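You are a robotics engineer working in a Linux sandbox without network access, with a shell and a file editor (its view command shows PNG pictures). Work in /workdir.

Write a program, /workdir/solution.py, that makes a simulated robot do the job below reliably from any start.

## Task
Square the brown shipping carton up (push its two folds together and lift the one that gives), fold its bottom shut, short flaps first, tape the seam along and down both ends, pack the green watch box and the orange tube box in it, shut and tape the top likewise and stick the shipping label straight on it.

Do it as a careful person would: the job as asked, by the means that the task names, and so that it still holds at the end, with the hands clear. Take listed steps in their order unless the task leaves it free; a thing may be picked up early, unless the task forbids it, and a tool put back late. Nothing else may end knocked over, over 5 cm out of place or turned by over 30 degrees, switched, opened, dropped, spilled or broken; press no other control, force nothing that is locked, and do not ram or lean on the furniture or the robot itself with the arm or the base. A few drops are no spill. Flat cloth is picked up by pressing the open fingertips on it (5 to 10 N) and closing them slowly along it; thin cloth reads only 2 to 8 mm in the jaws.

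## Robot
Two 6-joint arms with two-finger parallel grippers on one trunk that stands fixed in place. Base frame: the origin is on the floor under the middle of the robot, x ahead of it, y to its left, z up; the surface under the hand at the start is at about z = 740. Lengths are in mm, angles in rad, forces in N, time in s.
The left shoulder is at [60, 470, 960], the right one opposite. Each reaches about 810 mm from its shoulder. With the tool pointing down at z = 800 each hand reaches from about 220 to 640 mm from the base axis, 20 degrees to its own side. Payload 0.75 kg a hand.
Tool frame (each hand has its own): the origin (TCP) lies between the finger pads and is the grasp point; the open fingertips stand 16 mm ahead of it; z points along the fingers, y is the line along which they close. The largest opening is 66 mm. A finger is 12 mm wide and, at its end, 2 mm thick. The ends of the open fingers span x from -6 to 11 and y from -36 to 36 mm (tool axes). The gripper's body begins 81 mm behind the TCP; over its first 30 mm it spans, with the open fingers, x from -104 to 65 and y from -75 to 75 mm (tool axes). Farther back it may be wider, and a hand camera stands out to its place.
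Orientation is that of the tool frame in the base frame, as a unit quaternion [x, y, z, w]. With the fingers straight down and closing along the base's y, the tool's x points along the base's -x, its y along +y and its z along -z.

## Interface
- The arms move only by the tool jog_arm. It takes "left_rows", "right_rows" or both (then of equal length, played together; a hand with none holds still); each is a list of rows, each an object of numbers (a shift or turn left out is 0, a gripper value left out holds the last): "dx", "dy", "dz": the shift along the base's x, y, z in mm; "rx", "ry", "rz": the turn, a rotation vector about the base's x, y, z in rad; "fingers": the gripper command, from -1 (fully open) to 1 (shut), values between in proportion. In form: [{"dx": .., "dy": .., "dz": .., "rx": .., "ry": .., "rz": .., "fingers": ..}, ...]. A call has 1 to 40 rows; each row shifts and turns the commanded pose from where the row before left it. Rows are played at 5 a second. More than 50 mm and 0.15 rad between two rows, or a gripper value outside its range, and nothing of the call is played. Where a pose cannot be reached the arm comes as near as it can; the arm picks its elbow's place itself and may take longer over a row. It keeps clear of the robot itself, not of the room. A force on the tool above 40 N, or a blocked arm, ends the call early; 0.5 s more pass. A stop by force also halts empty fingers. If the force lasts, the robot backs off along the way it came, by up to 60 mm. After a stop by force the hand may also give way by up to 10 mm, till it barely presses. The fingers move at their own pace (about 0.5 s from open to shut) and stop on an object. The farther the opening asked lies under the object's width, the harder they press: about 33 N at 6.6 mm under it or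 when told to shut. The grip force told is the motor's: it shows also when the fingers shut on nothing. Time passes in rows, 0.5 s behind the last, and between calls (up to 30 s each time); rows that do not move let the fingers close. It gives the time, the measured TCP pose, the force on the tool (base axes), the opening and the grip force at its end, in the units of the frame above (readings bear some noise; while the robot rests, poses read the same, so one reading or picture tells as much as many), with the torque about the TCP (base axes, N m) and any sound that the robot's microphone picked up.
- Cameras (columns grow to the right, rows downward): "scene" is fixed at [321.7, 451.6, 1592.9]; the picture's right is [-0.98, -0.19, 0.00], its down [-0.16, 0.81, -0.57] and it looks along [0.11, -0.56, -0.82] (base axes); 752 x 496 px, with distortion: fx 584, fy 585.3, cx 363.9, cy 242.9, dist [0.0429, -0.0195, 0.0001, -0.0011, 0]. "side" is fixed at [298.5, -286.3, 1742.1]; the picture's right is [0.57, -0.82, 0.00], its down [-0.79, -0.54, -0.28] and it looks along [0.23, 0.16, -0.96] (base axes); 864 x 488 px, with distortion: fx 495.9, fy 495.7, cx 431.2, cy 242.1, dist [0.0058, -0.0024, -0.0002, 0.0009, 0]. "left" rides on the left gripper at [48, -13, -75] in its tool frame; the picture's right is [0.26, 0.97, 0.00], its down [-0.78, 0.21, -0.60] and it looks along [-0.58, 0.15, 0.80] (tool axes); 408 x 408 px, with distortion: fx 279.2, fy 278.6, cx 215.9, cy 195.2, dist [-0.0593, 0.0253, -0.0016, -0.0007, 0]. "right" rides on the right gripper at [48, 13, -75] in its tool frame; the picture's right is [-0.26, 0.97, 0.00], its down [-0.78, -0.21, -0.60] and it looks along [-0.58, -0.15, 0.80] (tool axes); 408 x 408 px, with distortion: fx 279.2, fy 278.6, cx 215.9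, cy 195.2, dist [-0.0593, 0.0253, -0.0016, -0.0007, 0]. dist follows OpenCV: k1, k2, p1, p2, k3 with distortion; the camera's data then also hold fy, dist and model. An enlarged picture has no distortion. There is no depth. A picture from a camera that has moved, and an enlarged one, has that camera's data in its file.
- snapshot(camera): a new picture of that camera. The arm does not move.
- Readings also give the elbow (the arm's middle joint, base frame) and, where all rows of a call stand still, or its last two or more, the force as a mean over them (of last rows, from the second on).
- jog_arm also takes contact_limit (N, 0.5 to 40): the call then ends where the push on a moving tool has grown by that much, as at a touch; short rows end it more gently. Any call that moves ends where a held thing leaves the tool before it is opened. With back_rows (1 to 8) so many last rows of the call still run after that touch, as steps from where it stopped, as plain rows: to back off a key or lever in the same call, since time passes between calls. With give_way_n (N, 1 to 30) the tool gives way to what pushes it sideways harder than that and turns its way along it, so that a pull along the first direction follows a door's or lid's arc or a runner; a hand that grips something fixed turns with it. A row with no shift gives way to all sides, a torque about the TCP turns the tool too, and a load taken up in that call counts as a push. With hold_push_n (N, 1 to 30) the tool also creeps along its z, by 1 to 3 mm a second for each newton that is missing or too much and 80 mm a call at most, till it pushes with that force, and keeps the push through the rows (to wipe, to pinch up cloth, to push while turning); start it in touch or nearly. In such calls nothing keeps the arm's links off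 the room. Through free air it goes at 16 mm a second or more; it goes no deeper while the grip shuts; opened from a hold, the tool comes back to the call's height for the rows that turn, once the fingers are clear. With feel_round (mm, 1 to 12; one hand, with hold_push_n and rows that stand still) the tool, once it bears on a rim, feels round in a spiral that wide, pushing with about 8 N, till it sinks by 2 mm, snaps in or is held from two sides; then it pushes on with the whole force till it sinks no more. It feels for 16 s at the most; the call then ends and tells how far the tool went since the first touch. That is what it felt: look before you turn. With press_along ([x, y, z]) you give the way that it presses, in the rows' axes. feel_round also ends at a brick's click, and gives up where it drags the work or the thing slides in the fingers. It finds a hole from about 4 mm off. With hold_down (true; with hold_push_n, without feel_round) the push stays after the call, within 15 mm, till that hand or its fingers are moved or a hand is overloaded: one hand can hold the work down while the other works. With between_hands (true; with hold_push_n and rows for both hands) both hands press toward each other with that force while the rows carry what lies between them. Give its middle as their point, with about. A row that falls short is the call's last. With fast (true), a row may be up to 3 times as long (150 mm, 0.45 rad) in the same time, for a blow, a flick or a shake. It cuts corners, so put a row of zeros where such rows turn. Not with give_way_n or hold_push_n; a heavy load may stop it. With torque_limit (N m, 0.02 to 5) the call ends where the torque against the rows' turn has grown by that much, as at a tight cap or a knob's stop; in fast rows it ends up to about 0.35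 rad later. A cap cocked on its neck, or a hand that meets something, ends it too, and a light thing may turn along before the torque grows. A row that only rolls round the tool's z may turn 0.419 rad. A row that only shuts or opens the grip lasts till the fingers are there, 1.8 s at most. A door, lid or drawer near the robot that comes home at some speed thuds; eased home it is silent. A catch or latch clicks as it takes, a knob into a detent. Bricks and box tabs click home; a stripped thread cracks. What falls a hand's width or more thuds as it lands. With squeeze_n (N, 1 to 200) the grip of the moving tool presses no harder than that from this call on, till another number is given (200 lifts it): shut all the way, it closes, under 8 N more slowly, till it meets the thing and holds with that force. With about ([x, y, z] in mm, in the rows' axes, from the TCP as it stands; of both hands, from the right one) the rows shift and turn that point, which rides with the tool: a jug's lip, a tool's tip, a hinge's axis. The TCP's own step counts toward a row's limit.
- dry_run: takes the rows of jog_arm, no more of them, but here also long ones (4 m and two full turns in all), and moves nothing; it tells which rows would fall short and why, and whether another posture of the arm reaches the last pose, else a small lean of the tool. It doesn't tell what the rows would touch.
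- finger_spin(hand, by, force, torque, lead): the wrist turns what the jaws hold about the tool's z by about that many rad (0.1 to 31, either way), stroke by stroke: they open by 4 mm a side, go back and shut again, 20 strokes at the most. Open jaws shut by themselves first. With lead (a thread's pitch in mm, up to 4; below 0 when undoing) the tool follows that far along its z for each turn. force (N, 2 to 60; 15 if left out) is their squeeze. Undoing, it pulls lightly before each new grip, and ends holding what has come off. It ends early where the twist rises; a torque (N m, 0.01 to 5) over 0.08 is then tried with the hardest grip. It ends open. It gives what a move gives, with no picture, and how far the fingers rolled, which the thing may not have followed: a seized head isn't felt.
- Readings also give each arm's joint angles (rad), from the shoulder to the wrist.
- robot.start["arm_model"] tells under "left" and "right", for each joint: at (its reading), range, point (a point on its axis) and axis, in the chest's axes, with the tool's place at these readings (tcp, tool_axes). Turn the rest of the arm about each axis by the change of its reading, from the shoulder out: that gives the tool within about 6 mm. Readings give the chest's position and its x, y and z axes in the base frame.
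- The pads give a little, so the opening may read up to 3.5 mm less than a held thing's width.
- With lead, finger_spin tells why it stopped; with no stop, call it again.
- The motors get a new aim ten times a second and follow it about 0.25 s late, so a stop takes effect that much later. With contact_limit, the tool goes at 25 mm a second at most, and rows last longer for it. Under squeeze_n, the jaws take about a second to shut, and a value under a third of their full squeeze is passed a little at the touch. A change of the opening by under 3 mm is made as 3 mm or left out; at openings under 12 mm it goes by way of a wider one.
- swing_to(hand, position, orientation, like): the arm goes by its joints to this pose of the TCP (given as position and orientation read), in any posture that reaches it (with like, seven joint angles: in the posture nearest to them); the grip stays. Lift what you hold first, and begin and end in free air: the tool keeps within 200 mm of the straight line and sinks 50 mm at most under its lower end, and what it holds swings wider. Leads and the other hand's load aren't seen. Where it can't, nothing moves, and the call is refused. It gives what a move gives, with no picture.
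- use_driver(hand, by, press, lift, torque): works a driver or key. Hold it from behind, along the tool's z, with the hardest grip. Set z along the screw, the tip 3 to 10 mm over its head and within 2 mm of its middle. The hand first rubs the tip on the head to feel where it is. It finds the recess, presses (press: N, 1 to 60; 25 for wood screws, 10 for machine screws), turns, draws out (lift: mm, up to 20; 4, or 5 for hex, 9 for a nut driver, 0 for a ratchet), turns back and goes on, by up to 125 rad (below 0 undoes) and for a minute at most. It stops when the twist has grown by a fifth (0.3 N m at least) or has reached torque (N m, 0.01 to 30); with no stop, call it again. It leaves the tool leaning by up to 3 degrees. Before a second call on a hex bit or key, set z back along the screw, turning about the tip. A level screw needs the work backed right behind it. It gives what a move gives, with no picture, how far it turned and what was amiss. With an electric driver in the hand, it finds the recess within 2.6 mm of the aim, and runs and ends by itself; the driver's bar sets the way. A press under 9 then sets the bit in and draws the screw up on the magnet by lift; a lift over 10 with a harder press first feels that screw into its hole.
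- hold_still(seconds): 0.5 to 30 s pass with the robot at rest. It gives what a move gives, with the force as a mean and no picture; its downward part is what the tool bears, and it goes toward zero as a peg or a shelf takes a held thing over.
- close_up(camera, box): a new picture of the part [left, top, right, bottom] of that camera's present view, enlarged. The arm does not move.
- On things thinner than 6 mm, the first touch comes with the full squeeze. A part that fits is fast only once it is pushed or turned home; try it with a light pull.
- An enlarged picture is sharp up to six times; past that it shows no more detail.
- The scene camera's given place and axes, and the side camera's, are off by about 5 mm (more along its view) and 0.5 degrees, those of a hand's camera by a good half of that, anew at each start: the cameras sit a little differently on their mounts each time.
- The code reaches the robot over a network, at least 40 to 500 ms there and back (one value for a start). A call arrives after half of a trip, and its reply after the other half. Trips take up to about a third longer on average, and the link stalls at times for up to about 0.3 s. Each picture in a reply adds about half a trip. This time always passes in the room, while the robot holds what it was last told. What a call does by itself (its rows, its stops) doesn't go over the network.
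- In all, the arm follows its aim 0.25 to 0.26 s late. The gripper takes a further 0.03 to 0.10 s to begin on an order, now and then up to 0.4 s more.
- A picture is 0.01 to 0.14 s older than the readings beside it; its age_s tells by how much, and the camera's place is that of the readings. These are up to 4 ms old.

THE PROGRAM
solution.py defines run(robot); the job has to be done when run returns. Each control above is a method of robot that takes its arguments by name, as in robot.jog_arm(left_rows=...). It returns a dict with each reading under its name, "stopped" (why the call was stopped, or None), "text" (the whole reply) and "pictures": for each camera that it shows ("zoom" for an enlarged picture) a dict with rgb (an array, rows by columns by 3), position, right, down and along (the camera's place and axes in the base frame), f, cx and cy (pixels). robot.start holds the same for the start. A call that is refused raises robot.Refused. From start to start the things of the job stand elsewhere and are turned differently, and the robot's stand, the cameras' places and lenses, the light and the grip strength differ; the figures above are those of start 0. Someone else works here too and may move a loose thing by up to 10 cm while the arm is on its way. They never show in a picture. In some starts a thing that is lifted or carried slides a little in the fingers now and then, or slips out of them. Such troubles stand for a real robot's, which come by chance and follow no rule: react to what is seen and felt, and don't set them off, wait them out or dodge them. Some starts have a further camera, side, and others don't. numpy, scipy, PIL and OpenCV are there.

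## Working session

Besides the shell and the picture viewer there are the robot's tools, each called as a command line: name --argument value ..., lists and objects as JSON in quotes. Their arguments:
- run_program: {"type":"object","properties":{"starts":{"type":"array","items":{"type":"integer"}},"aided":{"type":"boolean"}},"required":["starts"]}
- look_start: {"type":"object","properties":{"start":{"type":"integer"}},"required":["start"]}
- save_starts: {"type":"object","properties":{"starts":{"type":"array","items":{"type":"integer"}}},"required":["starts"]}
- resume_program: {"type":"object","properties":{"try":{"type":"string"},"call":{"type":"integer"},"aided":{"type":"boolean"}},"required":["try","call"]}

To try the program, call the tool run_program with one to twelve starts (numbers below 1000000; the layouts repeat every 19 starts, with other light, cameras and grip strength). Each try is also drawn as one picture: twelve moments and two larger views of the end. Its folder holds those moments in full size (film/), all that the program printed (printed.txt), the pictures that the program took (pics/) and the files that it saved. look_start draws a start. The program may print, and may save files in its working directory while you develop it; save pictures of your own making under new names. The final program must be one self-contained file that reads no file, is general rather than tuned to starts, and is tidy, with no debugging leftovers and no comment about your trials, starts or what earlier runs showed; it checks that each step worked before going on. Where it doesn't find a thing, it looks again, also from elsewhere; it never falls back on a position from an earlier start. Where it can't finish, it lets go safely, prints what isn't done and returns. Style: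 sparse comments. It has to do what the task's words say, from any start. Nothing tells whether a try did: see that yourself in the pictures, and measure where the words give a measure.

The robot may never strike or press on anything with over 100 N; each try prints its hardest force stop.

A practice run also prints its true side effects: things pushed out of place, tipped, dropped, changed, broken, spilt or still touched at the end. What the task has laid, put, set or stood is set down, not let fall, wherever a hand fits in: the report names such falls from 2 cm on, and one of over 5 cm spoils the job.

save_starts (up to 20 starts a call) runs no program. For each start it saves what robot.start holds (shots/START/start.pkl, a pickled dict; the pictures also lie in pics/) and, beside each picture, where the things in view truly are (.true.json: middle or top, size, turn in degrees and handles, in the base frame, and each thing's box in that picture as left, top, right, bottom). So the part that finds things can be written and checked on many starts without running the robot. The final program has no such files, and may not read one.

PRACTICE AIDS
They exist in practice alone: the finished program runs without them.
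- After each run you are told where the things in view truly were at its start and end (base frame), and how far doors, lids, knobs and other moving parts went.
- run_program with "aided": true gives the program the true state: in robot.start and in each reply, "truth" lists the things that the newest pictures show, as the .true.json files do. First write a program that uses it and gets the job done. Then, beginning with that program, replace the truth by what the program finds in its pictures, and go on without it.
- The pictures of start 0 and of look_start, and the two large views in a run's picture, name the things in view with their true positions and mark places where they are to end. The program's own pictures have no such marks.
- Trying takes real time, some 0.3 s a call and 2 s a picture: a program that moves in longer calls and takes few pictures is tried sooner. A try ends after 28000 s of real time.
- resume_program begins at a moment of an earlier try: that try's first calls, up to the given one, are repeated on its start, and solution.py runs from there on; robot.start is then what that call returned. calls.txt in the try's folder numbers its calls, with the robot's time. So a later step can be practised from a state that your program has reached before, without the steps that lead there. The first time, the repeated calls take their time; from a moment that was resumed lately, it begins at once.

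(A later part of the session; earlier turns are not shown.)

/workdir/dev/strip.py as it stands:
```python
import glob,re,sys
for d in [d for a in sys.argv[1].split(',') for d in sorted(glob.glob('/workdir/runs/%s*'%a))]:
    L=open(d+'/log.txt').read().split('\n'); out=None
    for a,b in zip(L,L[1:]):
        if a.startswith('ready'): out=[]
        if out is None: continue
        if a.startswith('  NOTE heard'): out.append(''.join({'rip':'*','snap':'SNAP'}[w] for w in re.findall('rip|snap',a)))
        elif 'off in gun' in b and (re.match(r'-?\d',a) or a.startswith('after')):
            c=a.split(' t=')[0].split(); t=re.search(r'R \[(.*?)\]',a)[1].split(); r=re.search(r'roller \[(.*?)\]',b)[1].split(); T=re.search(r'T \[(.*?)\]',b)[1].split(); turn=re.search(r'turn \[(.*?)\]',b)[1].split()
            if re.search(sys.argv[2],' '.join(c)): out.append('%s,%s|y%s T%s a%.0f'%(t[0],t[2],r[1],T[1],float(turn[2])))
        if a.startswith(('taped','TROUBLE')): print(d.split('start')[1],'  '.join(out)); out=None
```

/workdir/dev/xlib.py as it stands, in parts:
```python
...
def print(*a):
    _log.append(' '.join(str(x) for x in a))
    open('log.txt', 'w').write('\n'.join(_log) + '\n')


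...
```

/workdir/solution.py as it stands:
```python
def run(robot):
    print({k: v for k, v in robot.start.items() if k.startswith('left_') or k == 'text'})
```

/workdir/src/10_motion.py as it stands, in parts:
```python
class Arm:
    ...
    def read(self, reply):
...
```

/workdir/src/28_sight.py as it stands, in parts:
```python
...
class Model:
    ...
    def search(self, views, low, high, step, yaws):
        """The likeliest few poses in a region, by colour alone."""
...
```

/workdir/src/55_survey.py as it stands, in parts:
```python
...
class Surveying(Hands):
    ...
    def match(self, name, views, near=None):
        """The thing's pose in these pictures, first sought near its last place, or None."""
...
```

```bash
cd /workdir; awk '/^palm/{f=1} f' runs/061_start44/log.txt | cut -c1-175 | head -90
```

```text
palm       t=391 L [ -4 -12   2] [-2  6 12] R [ 19 -18   3] [ 0 -2  9] op 0.0 0.0 [ 404 -116  922] yaw 6 tilt 0 skew -0 [91 88 91 90] [0 0 0 1]
  fit  views 3 clear 0.41 shown 2.5 err [ 2 -2  0] 1 skew 2 [-2  2 -2  0]
seen       t=400 L [ -4 -12   2] [ 0  4 11] R [  -3 -159  268] [ 1 -1 -2] op 0.0 65.8 [ 404 -116  922] yaw 6 tilt 0 skew 0 [92 88 92 90] [0 0 0 2]
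  match gun     [ 496 -459]   10 views 4 clear 0.64 shown 2.4 like 0.99 err [2 0] 0
  match gun     [ 496 -459]    8 views 3 clear 0.63 shown 1.5 like 0.99 err [3 0] -2
gun        t=428 L [ -4 -12   2] [ 0  2 12] op 0.0 21.8 [ 404 -117  922] yaw 6 tilt 0 skew 0 [92 88 92 90] [ 0 -1  0  2]
      roller [ 188 -387   37] off in gun [-3 -1  4] turn [ 0.3 -1.4 -0.1] T [-0.1  0.2  0. ]
  NOTE heard: thud / stopped in row 5 (right hand): the held thing left the tool; the commanded pose is now the measured one
TROUBLE something slipped out of the right hand
trouble    t=430 L [ -4 -12   3] [ 2 -2  3] op 0.0 0.0 [ 404 -117  922] yaw 6 tilt 0 skew 0 [91 88 90 90] [ 0 -1  0  3]
  fit  views 3 clear 0.39 shown 3.0 err [ 1 -1  0] -0 skew -0 [ 6  0  3 -1]
seen       t=446 R [ 11 -61 150] [-2  0 -2] op 0.0 65.5 [ 397 -107  922] yaw 5 tilt 0 skew 2 [90 52 89 53] [0 2 0 1]
  choose left push room 20.0 (0, -1) [0.86 0.47 1.45 0.97 0.61 0.29]
  choose right push room 20.0 (0, 1) [ 0.38  0.25  1.72  0.96  1.09 -0.12]
  fit? views 1 clear 0.39 shown 0.8 err [1 1 0] 0 skew -0 [ 6  0  3 -1]
fold 52 52 t=460 L [-4 35 37] [-3  3  1] R [ 22 -37  39] [-1  0  1] op 0.0 0.0 [ 397 -107  922] yaw 5 tilt 0 skew 2 [90 52 89 53] [0 2 0 1]
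fold 52 52 t=461 L [-4 34 38] [-3  3  1] R [ 22 -37  39] [0 0 2] op 0.0 0.0 [ 397 -107  922] yaw 5 tilt 0 skew 2 [90 52 89 53] [0 2 0 1]
fold 52 52 t=462 L [-4 34 38] [-1  3  1] R [ 22 -37  39] [0 0 1] op 0.0 0.0 [ 397 -107  922] yaw 5 tilt 0 skew 2 [90 52 89 53] [0 2 0 1]
fold 52 52 t=463 L [-4 34 38] [-2  3  0] R [ 22 -37  38] [-1  0  1] op 0.0 0.0 [ 397 -107  922] yaw 5 tilt 0 skew 2 [90 52 89 53] [0 2 0 1]
fold 52 52 t=464 L [-3 34 38] [-1  3  1] R [ 22 -37  38] [0 0 2] op 0.0 0.0 [ 397 -107  922] yaw 5 tilt 0 skew 2 [90 52 89 53] [0 2 0 1]
fold 52 52 t=465 L [-3 34 38] [-1  2  0] R [ 22 -37  38] [-1  0  0] op 0.0 0.0 [ 397 -107  922] yaw 5 tilt 0 skew 2 [90 52 89 53] [0 2 0 1]
fold 52 52 t=466 L [-3 34 38] [-2  3  1] R [ 22 -37  38] [ 0 -1  2] op 0.0 0.0 [ 397 -107  922] yaw 5 tilt 0 skew 2 [90 52 89 53] [0 2 0 1]
fold 52 52 t=467 L [-3 34 38] [-2  2  0] R [ 21 -37  38] [0 0 1] op 0.0 0.0 [ 397 -107  922] yaw 5 tilt 0 skew 2 [90 52 89 53] [0 2 0 1]
fold 52 52 t=468 L [-3 34 38] [-2  2  0] R [ 21 -37  37] [0 0 2] op 0.0 0.0 [ 397 -107  922] yaw 5 tilt 0 skew 2 [90 52 89 53] [0 2 0 1]
fold 61 61 t=469 L [-3 29 30] [-2  4  2] R [ 23 -33  33] [ 1 -1  3] op 0.0 0.0 [ 397 -107  922] yaw 5 tilt 0 skew 2 [90 59 89 57] [0 2 0 1]
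fold 71 71 t=470 L [-3 26 24] [-1  3  2] R [ 22 -27  24] [ 1 -2  4] op 0.0 0.0 [ 397 -107  922] yaw 5 tilt 0 skew 2 [90 66 89 68] [0 2 0 1]
fold 80 80 t=472 L [-3 22 16] [-1  3  3] R [ 22 -24  15] [ 0 -1  4] op 0.0 0.0 [ 397 -107  922] yaw 5 tilt 0 skew 2 [90 76 89 78] [0 2 0 0]
fold 90 90 t=473 L [-3 20  6] [2 1 5] R [ 23 -23   6] [0 0 5] op 0.0 0.0 [ 397 -107  922] yaw 5 tilt 0 skew 2 [90 86 90 88] [0 2 0 0]
folded     t=474 L [-3 20  5] [0 2 4] R [ 23 -23   4] [0 0 8] op 0.0 0.0 [ 397 -107  922] yaw 5 tilt 0 skew 2 [90 87 90 90] [0 2 0 0]
palm       t=478 L [ -1 -17   2] [-1  2  8] R [ 23 -23   3] [2 0 8] op 0.0 0.0 [ 397 -107  922] yaw 5 tilt 0 skew 2 [90 87 90 90] [0 2 0 1]
  fit  views 3 clear 0.43 shown 2.3 err [ 1 -1  0] -0 skew -0 [0 3 0 0]
seen       t=486 L [ -2 -17   2] [0 2 8] R [  11 -127  185] [ 0  0 -3] op 0.0 65.8 [ 398 -107  922] yaw 5 tilt 0 skew 2 [90 87 90 90] [0 2 0 1]
  match gun     [ 526 -464]    4 views 4 clear 0.16 shown 2.6 like -0.13 err [-40   3] 3
  match gun     [ 568 -468]    1 views 4 clear 0.65 shown 2.6 like 0.99 err [1 0] -0
  match gun     [ 568 -468]    1 views 3 clear 0.65 shown 1.8 like 1.00 err [2 0] -0
gun        t=518 L [ -2 -17   2] [0 1 8] op 0.0 21.8 [ 398 -108  922] yaw 5 tilt 0 skew 2 [90 87 90 90] [0 1 0 1]
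      roller [ 266 -427   17] off in gun [ 0  8 -3] turn [-0.2  1.1  2.7] T [-0.1  0.3 -0. ]
  NOTE heard: thud / stopped (right hand): the held thing left the tool; the commanded pose is now the measured one
TROUBLE something slipped out of the right hand
trouble    t=521 L [ -2 -18   4] [0 0 4] op 0.0 0.0 [ 398 -108  922] yaw 5 tilt 0 skew 2 [90 86 90 89] [0 1 0 2]
GAVE UP the right hand cannot reach [ 536. -469.  925.]
trouble    t=523 L [ -2 -18   4] [ 1 -1  5] op 0.0 0.0 [ 398 -108  922] yaw 6 tilt 0 skew 2 [90 86 90 89] [0 1 0 2]
```

```bash
cd /workdir; python3 dev/strip.py 057,058,059,060 '^-1\d\d -' | sed -E 's/^([0-9]+) [ *SNAP]*/\1 /' | cut -c1-200; grep -n "roll(-END" runs/058_start52/solution.py runs/057_start38/solution.py 2>/dev/null; ls runs/058_start52 | head
```

```text
1 -118,-17|y-6 T1. a2  *  -118,-37|y-6 T1. a1  *  -118,-54|y-6 T1.1 a1  SNAP
1 -110,-16|y-23 T0.6 a-5  -108,-34|y-23 T0.8 a-6  -108,-51|y-22 T0.8 a-6
1 -119,-16|y-8 T0.9 a1  *  -120,-35|y-11 T0.7 a1  *  -119,-52|y-12 T0.8 a1  SNAP
1 -121,-17|y-8 T0.9 a2  *  -121,-36|y-7 T1. a2  *  -121,-53|y-6 T0.9 a1  SNAP
10 -96,4|y-10 T-0.3 a5  *  -89,-4|y-9 T-1.1 a7  -88,-13|y-4 T-1.4 a10
11 -113,2|y-3 T0.1 a2  -114,-1|y0 T-0.5 a4  -116,-13|y-5 T-0.8 a7
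11 -112,-14|y-20 T0.8 a-3  -110,-34|y-17 T0.8 a-4  -110,-51|y-22 T0.8 a-4
11 -117,1|y6 T0.1 a2  -119,-5|y6 T-0.6 a4  -122,-15|y5 T-1. a8
15 -122,-17|y-3 T1. a2  *  -121,-38|y-6 T1. a1  *  -120,-55|y-5 T1.1 a1  SNAP
15 -114,-17|y5 T0.8 a-1  *  -112,-37|y3 T0.9 a-2  SNAP*  -112,-54|y1 T0.9 a-2  SNAP
16 -124,-19|y-6 T1. a1  *  -123,-38|y-6 T1.2 a1  -123,-55|y-5 T1.1 a1  SNAP
16 -122,-19|y0 T1.1 a2  *  -122,-38|y-4 T1.1 a2  *SNAP*  -122,-56|y-4 T1.1 a2  SNAP
2 -113,3|y3 T0.1 a1  -113,1|y4 T-0.6 a2  -117,-8|y1 T-0.9 a4
2 -114,-14|y7 T0.9 a-2  *  -113,-35|y3 T0.8 a-2  -113,-52|y4 T0.8 a-2  SNAP
2 -120,-20|y8 T1. a1  -120,-39|y5 T1. a1  *SNAP*  -120,-57|y2 T1.1 a0  SNAP
3 -111,-15|y-11 T0.8 a-3  *  -110,-35|y-11 T0.8 a-4  -109,-52|y-13 T0.8 a-4
5 -114,-14|y-4 T0.8 a-2  *  -113,-35|y-3 T0.8 a-2  -113,-51|y-5 T0.9 a-2  SNAP
6 -111,-13|y-15 T0.7 a-3  -110,-34|y-17 T0.7 a-4  -110,-51|y-18 T0.8 a-4
6 -120,-17|y-1 T1.1 a2  *  -120,-35|y0 T1. a2  *  -120,-52|y-2 T0.9 a2  SNAP
6 -122,-18|y-2 T1. a1  *  -122,-38|y-8 T1.1 a1  SNAP*  -122,-55|y-8 T1.1 a1  SNAP
8 -95,6|y-6 T-0.3 a4  *  -89,-4|y-2 T-0.8 a7  -87,-17|y-3 T-1.1 a11
9 -105,-1|y-47 T0.1 a-57  -104,-21|y-46 T0. a-57  -104,-39|y-46 T0.1 a-57
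38 -126,-17|y-1 T0.4 a1  *  -122,-23|y-5 T1. a1  *  -121,-39|y-9 T1.1 a0  -121,-56|y-5 T1.1 a0  SNAP
38 -125,-18|y5 T0.4 a2  *  -123,-22|y7 T1.1 a2  -122,-40|y7 T1.2 a2  *SNAP*  -122,-57|y3 T1.2 a2  SNAP
39 -127,-17|y-5 T0.4 a1  *  -122,-23|y-8 T1. a1  *  -122,-38|y-13 T1.2 a0  -122,-55|y-13 T1.1 a0  SNAP
39 -125,-18|y4 T0.4 a2  *  -123,-22|y5 T1.3 a0  *  -123,-39|y1 T1.2 a1  SNAP*  -123,-56|y0 T1.3 a0  SNAP
41 -125,-18|y-9 T0.4 a1  *  -112,-19|y-15 T0.8 a-4  -110,-35|y-13 T0.9 a-5  -110,-52|y-9 T0.8 a-5
41 -126,-19|y3 T0.4 a1  *  -118,-21|y5 T1. a-2  *  -116,-39|y2 T0.9 a-2  SNAP*  -116,-56|y1 T1. a-3  SNAP
43 -126,-17|y3 T0.4 a3  *  -120,-22|y-5 T1. a0  *  -120,-37|y-11 T1.1 a1  -120,-54|y-10 T1.1 a0  SNAP
43 -126,-16|y-3 T0.4 a2  *  -118,-21|y-12 T1.1 a-0  *  -118,-38|y-13 T1.1 a-0  -118,-54|y-11 T1. a-1  SNAP
43 -126,-17|y11 T0.4 a-1  -111,-18|y7 T0.7 a-4  -111,-36|y5 T0.8 a-5  *  -110,-52|y6 T0.7 a-5  *SNAP
43 -127,-17|y2 T0.3 a3  *  -119,-20|y-11 T1. a0  *  -119,-37|y-9 T1. a0  SNAP*  -119,-55|y-14 T1.1 a0  SNAP
45 -126,-17|y-8 T0.4 a1  *  -121,-21|y-8 T1. a1  -121,-38|y-9 T1.1 a1  *  -121,-56|y-8 T1.1 a0  SNAP
45 -124,-18|y-1 T0.4 a2  *  -119,-20|y0 T1.1 a2  *  -119,-39|y0 T1.2 a1  *SNAP*  -119,-56|y-4 T1.2 a2  SNAP
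46 -126,-18|y0 T0.4 a1  *  -116,-20|y-1 T1. a-3  *  -113,-35|y-7 T1.1 a-5  -113,-51|y-6 T1. a-4
48 -128,-19|y11 T0.5 a4  *  -125,-23|y3 T0.9 a3  -125,-39|y4 T1.2 a3  *  -125,-55|y5 T1.1 a2  SNAP
48 -136,-17|y-47 T0.4 a0  -117,-17|y-58 T0.6 a-0  -117,-34|y-51 T0.7 a-1  -117,-52|y-51 T0.7 a-0
50 -126,-18|y-7 T0.4 a0  -112,-17|y-13 T0.8 a-4  -110,-33|y-11 T0.8 a-4  -110,-52|y-7 T0.8 a-5
51 -107,7|y26 T-0.7 a3  -111,6|y22 T-0.7 a3  -114,5|y20 T-0.9 a4  -120,4|y23 T-0.7 a4  -124,4|y23 T-0.2 a2  -124,2|y21 T-0.7 a3  -130,-13|y21 T-0.8 a7
51 -125,-17|y-4 T0.4 a1  *  -123,-21|y-3 T1. a1  -123,-38|y-2 T1. a1  *  -123,-54|y-2 T1. a1  SNAP
51 -124,-17|y11 T0.5 a2  *  -122,-22|y11 T1.2 a1  -123,-38|y6 T1.1 a0  *SNAP*  -122,-55|y7 T1.2 a0  SNAP
52 -126,-19|y-9 T0.4 a-0  -107,-19|y-16 T0.6 a-7  -106,-34|y-12 T0.7 a-7  -105,-52|y-10 T0.7 a-7
52 -126,-18|y-1 T0.4 a-1  -107,-17|y-10 T0.7 a-6  -107,-35|y-6 T0.6 a-6  -105,-53|y-6 T0.7 a-7
52 -128,-19|y4 T0.5 a3  *  -124,-23|y-3 T1.2 a1  *  -123,-40|y-2 T1.2 a1  SNAP*  -123,-56|y-5 T1.2 a0  SNAP
52 -125,-18|y1 T0.4 a1  *  -120,-23|y-9 T1.1 a-1  *  -120,-41|y-10 T1.2 a-0  SNAP*  -120,-57|y-13 T1.2 a-1  SNAP
52 -126,-19|y-3 T0.4 a2  *  -121,-22|y-11 T1.2 a-1  *  -121,-39|y-13 T1.2 a-1  SNAP*  -121,-56|y-11 T1.2 a-0  SNAP
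52 -125,-18|y-3 T0.4 a-0  -109,-18|y-10 T0.6 a-6  -107,-36|y-9 T0.6 a-7  -107,-51|y-8 T0.6 a-7
52 -124,-18|y3 T0.4 a2  *  -118,-21|y-6 T1. a-0  *  -118,-39|y-9 T1.2 a-0  SNAP*  -118,-56|y-9 T1.2 a-1  SNAP
52 -125,-18|y2 T0.4 a2  *  -120,-22|y-7 T1.1 a-0  *  -119,-39|y-11 T1.1 a-1  SNAP*  -119,-57|y-11 T1.1 a-1  SNAP
52 -125,-18|y-5 T0.4 a-0  *  -108,-19|y-13 T0.7 a-6  -105,-36|y-9 T0.6 a-7  -105,-52|y-7 T0.6 a-7
55 -129,-20|y-3 T0.6 a2  SNAP*  -122,-24|y-15 T1.2 a0  *  -122,-40|y-13 T1.2 a0  -122,-56|y-11 T1.1 a0  SNAP
55 -127,-18|y-9 T0.4 a2  *  -122,-24|y-16 T1.2 a-0  *  -121,-38|y-19 T1. a-0  -121,-56|y-15 T1.2 a0  SNAP
55 -127,-19|y2 T0.4 a-0  -113,-21|y-10 T0.8 a-6  -111,-36|y-9 T0.8 a-7  -110,-54|y-13 T0.7 a-8
55 -127,-19|y6 T0.4 a2  *  -124,-24|y3 T1.1 a1  *  -123,-39|y2 T1.2 a0  SNAP*  -123,-56|y4 T1. a1  SNAP
56 -127,-17|y-4 T0.4 a1  *  -116,-18|y-5 T0.8 a-2  *  -115,-35|y-5 T0.9 a-3  -114,-51|y-4 T0.9 a-3
56 -126,-18|y5 T0.4 a2  *  -122,-22|y5 T1.1 a2  -121,-37|y0 T1.2 a1  *SNAP*  -121,-55|y-2 T1.1 a1  SNAP
calls.txt
ck00.pkl
ck01.pkl
ck02.pkl
ck03.pkl
ck04.pkl
ck05.pkl
ck06.pkl
ck07.pkl
ck08.pklTraceback (most recent call last):
  File "/workdir/dev/strip.py", line 3, in <module>
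    L=open(d+'/log.txt').read().split('\n'); out=None
      ~~~~^^^^^^^^^^^^^^
FileNotFoundError: [Errno 2] No such file or directory: '/workdir/runs/060_start48/log.txt'
```

```bash
cd /workdir; cat > dev/grips.py <<'E'
import glob,re,sys
rows=[]
for d in [d for a in sys.argv[1].split(',') for d in sorted(glob.glob('/workdir/runs/%s*'%a))]:
    L=open(d+'/log.txt').read().split('\n'); out=None
    for a,b in zip(L,L[1:]):
        if 'off in gun' not in b: continue
        g=lambda k:[float(v) for v in re.search(k+r' \[(.*?)\]',b)[1].split()]
        t=g('turn')
        if a.startswith('gun  '): out={}; t0=t; out['n']=d.split('/')[-1].replace('_start',':'); out['x']=g('in gun')[0]
        elif out is None: continue
        f='%4.1f/%4.1f'%(t[1]-t0[1],t[2])
        if a.startswith('ready'): out['ready']=f
        elif re.match(r'116 -20 ',a): out['far']=f
        elif a.startswith('aside'): out['aside']=f
        elif a.startswith('after'): out['after']=f
        elif re.match(r'-100 11 ',a): out['end']=f
        elif re.match(r'-1\d\d -6 ',a): out['corner']=f
        elif a.startswith('near leg'): out['leg']=f; rows.append((t[2],out)); out=None
for a,o in sorted(rows,key=lambda r:r[0]): print(o['n'],'x%3d'%o['x'],*['%s %s '%(k,o.get(k)) for k in ('ready','far','aside','after','end','corner','leg')])
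E
python3 dev/grips.py 058,061
```

```text
061:43 x -4 ready  4.0/ 0.4  far  4.8/ 6.1  aside  1.8/ 0.5  after  0.0/ 1.7  end  0.0/ 8.0  corner  0.4/-0.8  leg -8.1/-15.7 
061:55 x  3 ready  3.7/-0.4  far  3.9/ 5.2  aside  3.3/ 1.1  after  3.2/ 1.5  end  2.8/ 4.3  corner  0.9/-0.8  leg -7.5/-15.0 
061:50 x  3 ready  0.3/ 1.1  far  2.0/ 4.3  aside  1.9/ 2.2  after  0.8/ 2.0  end  1.7/ 3.2  corner  0.9/ 0.1  leg -4.7/-12.2 
061:50 x  1 ready -0.1/-0.4  far  0.7/ 2.9  aside -0.3/ 0.7  after -0.6/ 1.2  end -0.2/ 4.0  corner  0.6/ 1.5  leg -3.0/-11.6 
061:41 x -2 ready -0.3/ 0.1  far  0.5/ 1.7  aside -1.2/ 1.2  after  0.4/ 2.0  end -0.4/ 2.2  corner -0.3/ 0.5  leg -3.1/-10.7 
061:50 x  1 ready  0.6/-0.3  far  2.2/ 5.9  aside  2.5/ 2.3  after  1.5/ 3.1  end  1.6/ 3.5  corner  0.9/ 1.3  leg -2.0/-9.4 
061:46 x  1 ready  0.1/-0.6  far  0.0/ 1.2  aside -0.3/ 0.6  after  3.7/ 2.3  end -1.6/ 6.0  corner -2.1/ 0.6  leg -10.4/-8.3 
058:55 x  0 ready  1.9/-0.6  far  2.9/ 4.4  aside  2.2/ 1.6  after  1.8/ 3.8  end  2.3/ 4.8  corner None  leg -2.3/-7.7 
058:52 x  3 ready  0.5/ 0.3  far  3.7/ 5.1  aside  4.3/ 3.3  after  0.7/ 4.6  end  0.3/ 4.4  corner None  leg  0.2/-7.4 
058:52 x  1 ready  0.1/-0.2  far  2.0/ 6.0  aside  3.2/ 2.3  after  0.3/ 2.8  end  1.1/ 4.8  corner None  leg -0.5/-7.4 
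058:52 x  0 ready  0.7/-0.8  far  1.0/ 6.6  aside  2.1/ 2.2  after -1.3/ 2.5  end  0.4/ 4.3  corner None  leg  0.0/-7.1 
058:52 x  2 ready  0.5/-0.4  far  2.9/ 5.3  aside  3.4/ 2.8  after -0.5/ 2.9  end  1.6/ 4.3  corner None  leg -0.3/-7.0 
061:49 x -2 ready  2.3/-0.8  far  2.6/ 1.2  aside  2.9/ 0.6  after  2.0/ 1.3  end  2.4/ 2.9  corner  2.0/ 0.3  leg -1.9/-6.9 
058:41 x -4 ready  1.0/-0.1  far  1.2/ 2.8  aside  1.1/ 2.7  after  2.1/ 3.0  end -0.2/ 2.8  corner None  leg  0.1/-5.3 
058:50 x  3 ready  0.8/-0.8  far  1.5/ 3.6  aside  1.3/ 2.1  after -0.2/ 3.5  end -0.4/ 3.9  corner None  leg  1.1/-5.2 
058:43 x -5 ready  3.3/-0.1  far  3.6/ 3.9  aside  4.3/ 1.4  after  2.9/ 2.4  end  3.9/ 4.4  corner None  leg  1.8/-4.9 
058:46 x  1 ready  0.0/-0.4  far  0.5/ 2.5  aside  0.7/ 2.0  after  3.0/ 3.7  end -0.1/ 4.3  corner None  leg -3.2/-4.5 
058:56 x  2 ready  1.0/ 0.6  far  1.6/ 2.7  aside  2.0/ 1.9  after  0.6/ 2.1  end  1.0/ 2.4  corner None  leg  0.3/-3.2 
058:41 x -4 ready  3.7/ 0.0  far  3.9/ 2.6  aside  3.3/ 1.0  after  3.3/ 1.9  end  3.0/ 2.3  corner None  leg  2.0/-3.0 
058:52 x  2 ready  0.1/-0.0  far  2.7/ 5.8  aside  2.9/ 3.0  after -0.5/ 3.2  end  1.6/ 4.8  corner None  leg -1.9/-1.2 
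058:52 x  2 ready  0.5/ 1.4  far  2.4/ 5.9  aside  2.2/ 3.3  after -0.9/ 3.7  end  0.4/ 5.0  corner None  leg -2.4/-1.1 
058:52 x  3 ready  0.7/-0.1  far  3.6/ 5.7  aside  3.4/ 3.0  after -0.1/ 3.7  end  1.8/ 4.9  corner None  leg -1.5/-0.7 
058:43 x -4 ready  0.0/-0.2  far  1.3/ 5.7  aside  3.2/ 2.7  after  0.7/ 4.9  end  0.5/ 4.8  corner None  leg -1.2/-0.6 
058:48 x -7 ready  1.1/-0.3  far  0.3/ 3.3  aside -6.6/ 0.3  after -9.5/ 3.1  end -9.9/ 0.5  corner None  leg -9.7/-0.4 
061:43 x -3 ready -0.2/-0.3  far  2.1/ 7.7  aside  2.3/ 3.0  after  0.9/ 3.9  end  1.2/ 8.6  corner  2.0/ 3.0  leg -1.4/-0.4 
061:49 x -1 ready  0.6/ 0.4  far  2.8/ 5.8  aside  3.4/ 2.5  after  1.5/ 2.5  end  1.8/ 4.2  corner  1.3/ 1.6  leg -0.7/-0.4 
058:52 x  4 ready  1.0/ 0.4  far  4.2/ 6.4  aside  4.4/ 3.2  after  1.2/ 4.7  end  2.1/ 5.3  corner None  leg  0.0/-0.3 
061:43 x -3 ready  0.0/-0.4  far  1.9/ 8.1  aside  3.9/ 6.0  after  2.7/ 7.3  end  2.6/ 8.2  corner  3.0/ 3.5  leg -0.4/-0.2 
058:55 x  1 ready  0.2/ 0.9  far  4.0/ 5.1  aside  4.3/ 4.3  after  3.9/ 5.3  end  2.5/ 5.9  corner None  leg -0.6/ 0.0 
061:40 x -2 ready -1.0/ 0.2  far  0.3/ 5.4  aside  1.4/ 2.3  after  0.0/ 2.6  end -0.1/ 3.2  corner -0.1/ 0.9  leg -1.6/-0.0 
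061:54 x  4 ready  0.4/-0.4  far  2.5/ 3.7  aside  3.2/ 2.6  after  1.5/ 2.6  end  1.8/ 6.9  corner  2.4/ 1.7  leg  0.3/-0.0 
058:39 x  2 ready  0.3/ 0.9  far  1.8/ 4.1  aside  1.8/ 4.0  after  0.9/ 4.8  end  1.2/ 4.5  corner None  leg -0.5/ 0.1 
058:55 x  2 ready  0.7/-0.2  far  4.5/ 4.5  aside  5.5/ 4.0  after  3.3/ 7.0  end  1.5/ 6.8  corner None  leg -0.6/ 0.1 
061:39 x  1 ready  0.1/-1.0  far  0.7/ 3.7  aside  3.0/ 2.8  after  0.9/ 4.4  end  1.3/ 8.0  corner  1.7/ 2.2  leg -0.5/ 0.1 
061:49 x  1 ready  1.1/ 0.1  far  3.4/ 5.9  aside  4.2/ 6.7  after  4.1/ 6.4  end  4.0/ 7.4  corner  4.7/ 2.9  leg  1.4/ 0.1 
061:54 x  2 ready  0.4/ 1.7  far  1.4/ 3.4  aside  1.2/ 2.0  after  0.8/ 2.1  end  0.8/ 4.3  corner  0.3/ 1.0  leg -0.7/ 0.1 
058:43 x -2 ready -0.3/ 1.5  far  1.4/ 6.2  aside  3.8/ 4.3  after  1.5/ 5.8  end  1.3/ 5.7  corner None  leg -0.8/ 0.2 
058:38 x  2 ready  0.0/-0.4  far  1.0/ 3.1  aside  1.4/ 2.0  after  0.3/ 3.0  end  0.7/ 2.7  corner None  leg  0.1/ 0.3 
058:43 x -5 ready  0.0/-0.6  far  0.9/ 6.2  aside  2.2/ 2.8  after  2.1/ 3.3  end  3.2/ 5.0  corner None  leg -0.8/ 0.3 
058:51 x -3 ready -0.5/ 0.2  far  1.3/ 3.6  aside  1.2/ 1.7  after -0.1/ 1.7  end  1.5/ 3.0  corner None  leg  0.6/ 0.3 
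061:39 x  2 ready  1.7/-0.5  far  3.4/ 2.6  aside  3.0/ 1.6  after  1.4/ 2.4  end  2.5/ 5.0  corner  3.2/ 1.8  leg  1.2/ 0.3 
061:40 x -3 ready -0.6/-0.0  far  1.4/ 4.8  aside  2.4/ 2.3  after  0.2/ 2.3  end  1.2/ 4.1  corner  0.9/ 1.6  leg -0.2/ 0.3 
058:39 x  2 ready  1.4/ 0.7  far  3.0/ 2.8  aside  2.6/ 1.8  after  1.7/ 1.7  end  2.6/ 3.0  corner None  leg  1.3/ 0.5 
058:45 x -3 ready  0.6/ 0.0  far  1.6/ 3.8  aside  2.1/ 3.7  after  1.0/ 4.3  end  1.0/ 4.3  corner None  leg  0.8/ 0.5 
058:52 x  5 ready  0.2/ 2.6  far  2.8/ 6.3  aside  3.8/ 4.5  after  1.1/ 5.2  end  2.0/ 5.9  corner None  leg -1.5/ 0.5 
058:55 x  6 ready  2.8/ 2.5  far  3.4/ 5.2  aside  3.7/ 3.3  after  1.1/ 3.6  end  0.2/ 4.2  corner None  leg -1.4/ 0.6 
061:46 x -1 ready  0.3/-0.5  far  0.3/ 0.8  aside  0.3/ 0.4  after  1.8/ 1.5  end  1.1/ 3.0  corner  1.4/ 1.6  leg  0.0/ 0.6 
058:51 x -4 ready  0.4/ 0.4  far  1.2/ 3.4  aside  1.0/ 2.5  after -0.1/ 2.6  end  0.2/ 2.8  corner None  leg -0.4/ 1.1 
061:41 x -2 ready  0.6/ 0.6  far  0.5/ 2.8  aside  1.3/ 1.4  after  1.9/ 2.1  end  0.2/ 2.6  corner  0.9/ 1.8  leg -0.3/ 1.2 
058:56 x  2 ready  0.1/ 0.7  far  1.5/ 3.7  aside  2.5/ 2.1  after -0.3/ 2.4  end  1.4/ 4.1  corner None  leg  0.3/ 1.4 
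058:38 x  2 ready  0.5/ 0.6  far  1.5/ 3.7  aside  3.0/ 2.2  after  1.5/ 3.0  end  2.8/ 3.5  corner None  leg  2.0/ 1.8 
058:45 x -6 ready  0.0/-0.1  far  0.4/ 3.0  aside  1.0/ 1.9  after  0.9/ 2.2  end  0.9/ 2.7  corner None  leg  0.0/ 1.8 
058:48 x  4 ready  0.0/ 3.2  far  0.7/ 3.7  aside  0.5/ 3.4  after -0.3/ 3.7  end -0.8/ 4.1  corner None  leg -2.0/ 2.4 
058:51 x -5 ready  7.0/-0.4  far  6.8/ 3.0  aside  7.1/ 1.6  after  6.2/ 7.5  end  0.5/ 5.5  corner None  leg  0.7/ 7.2 
```

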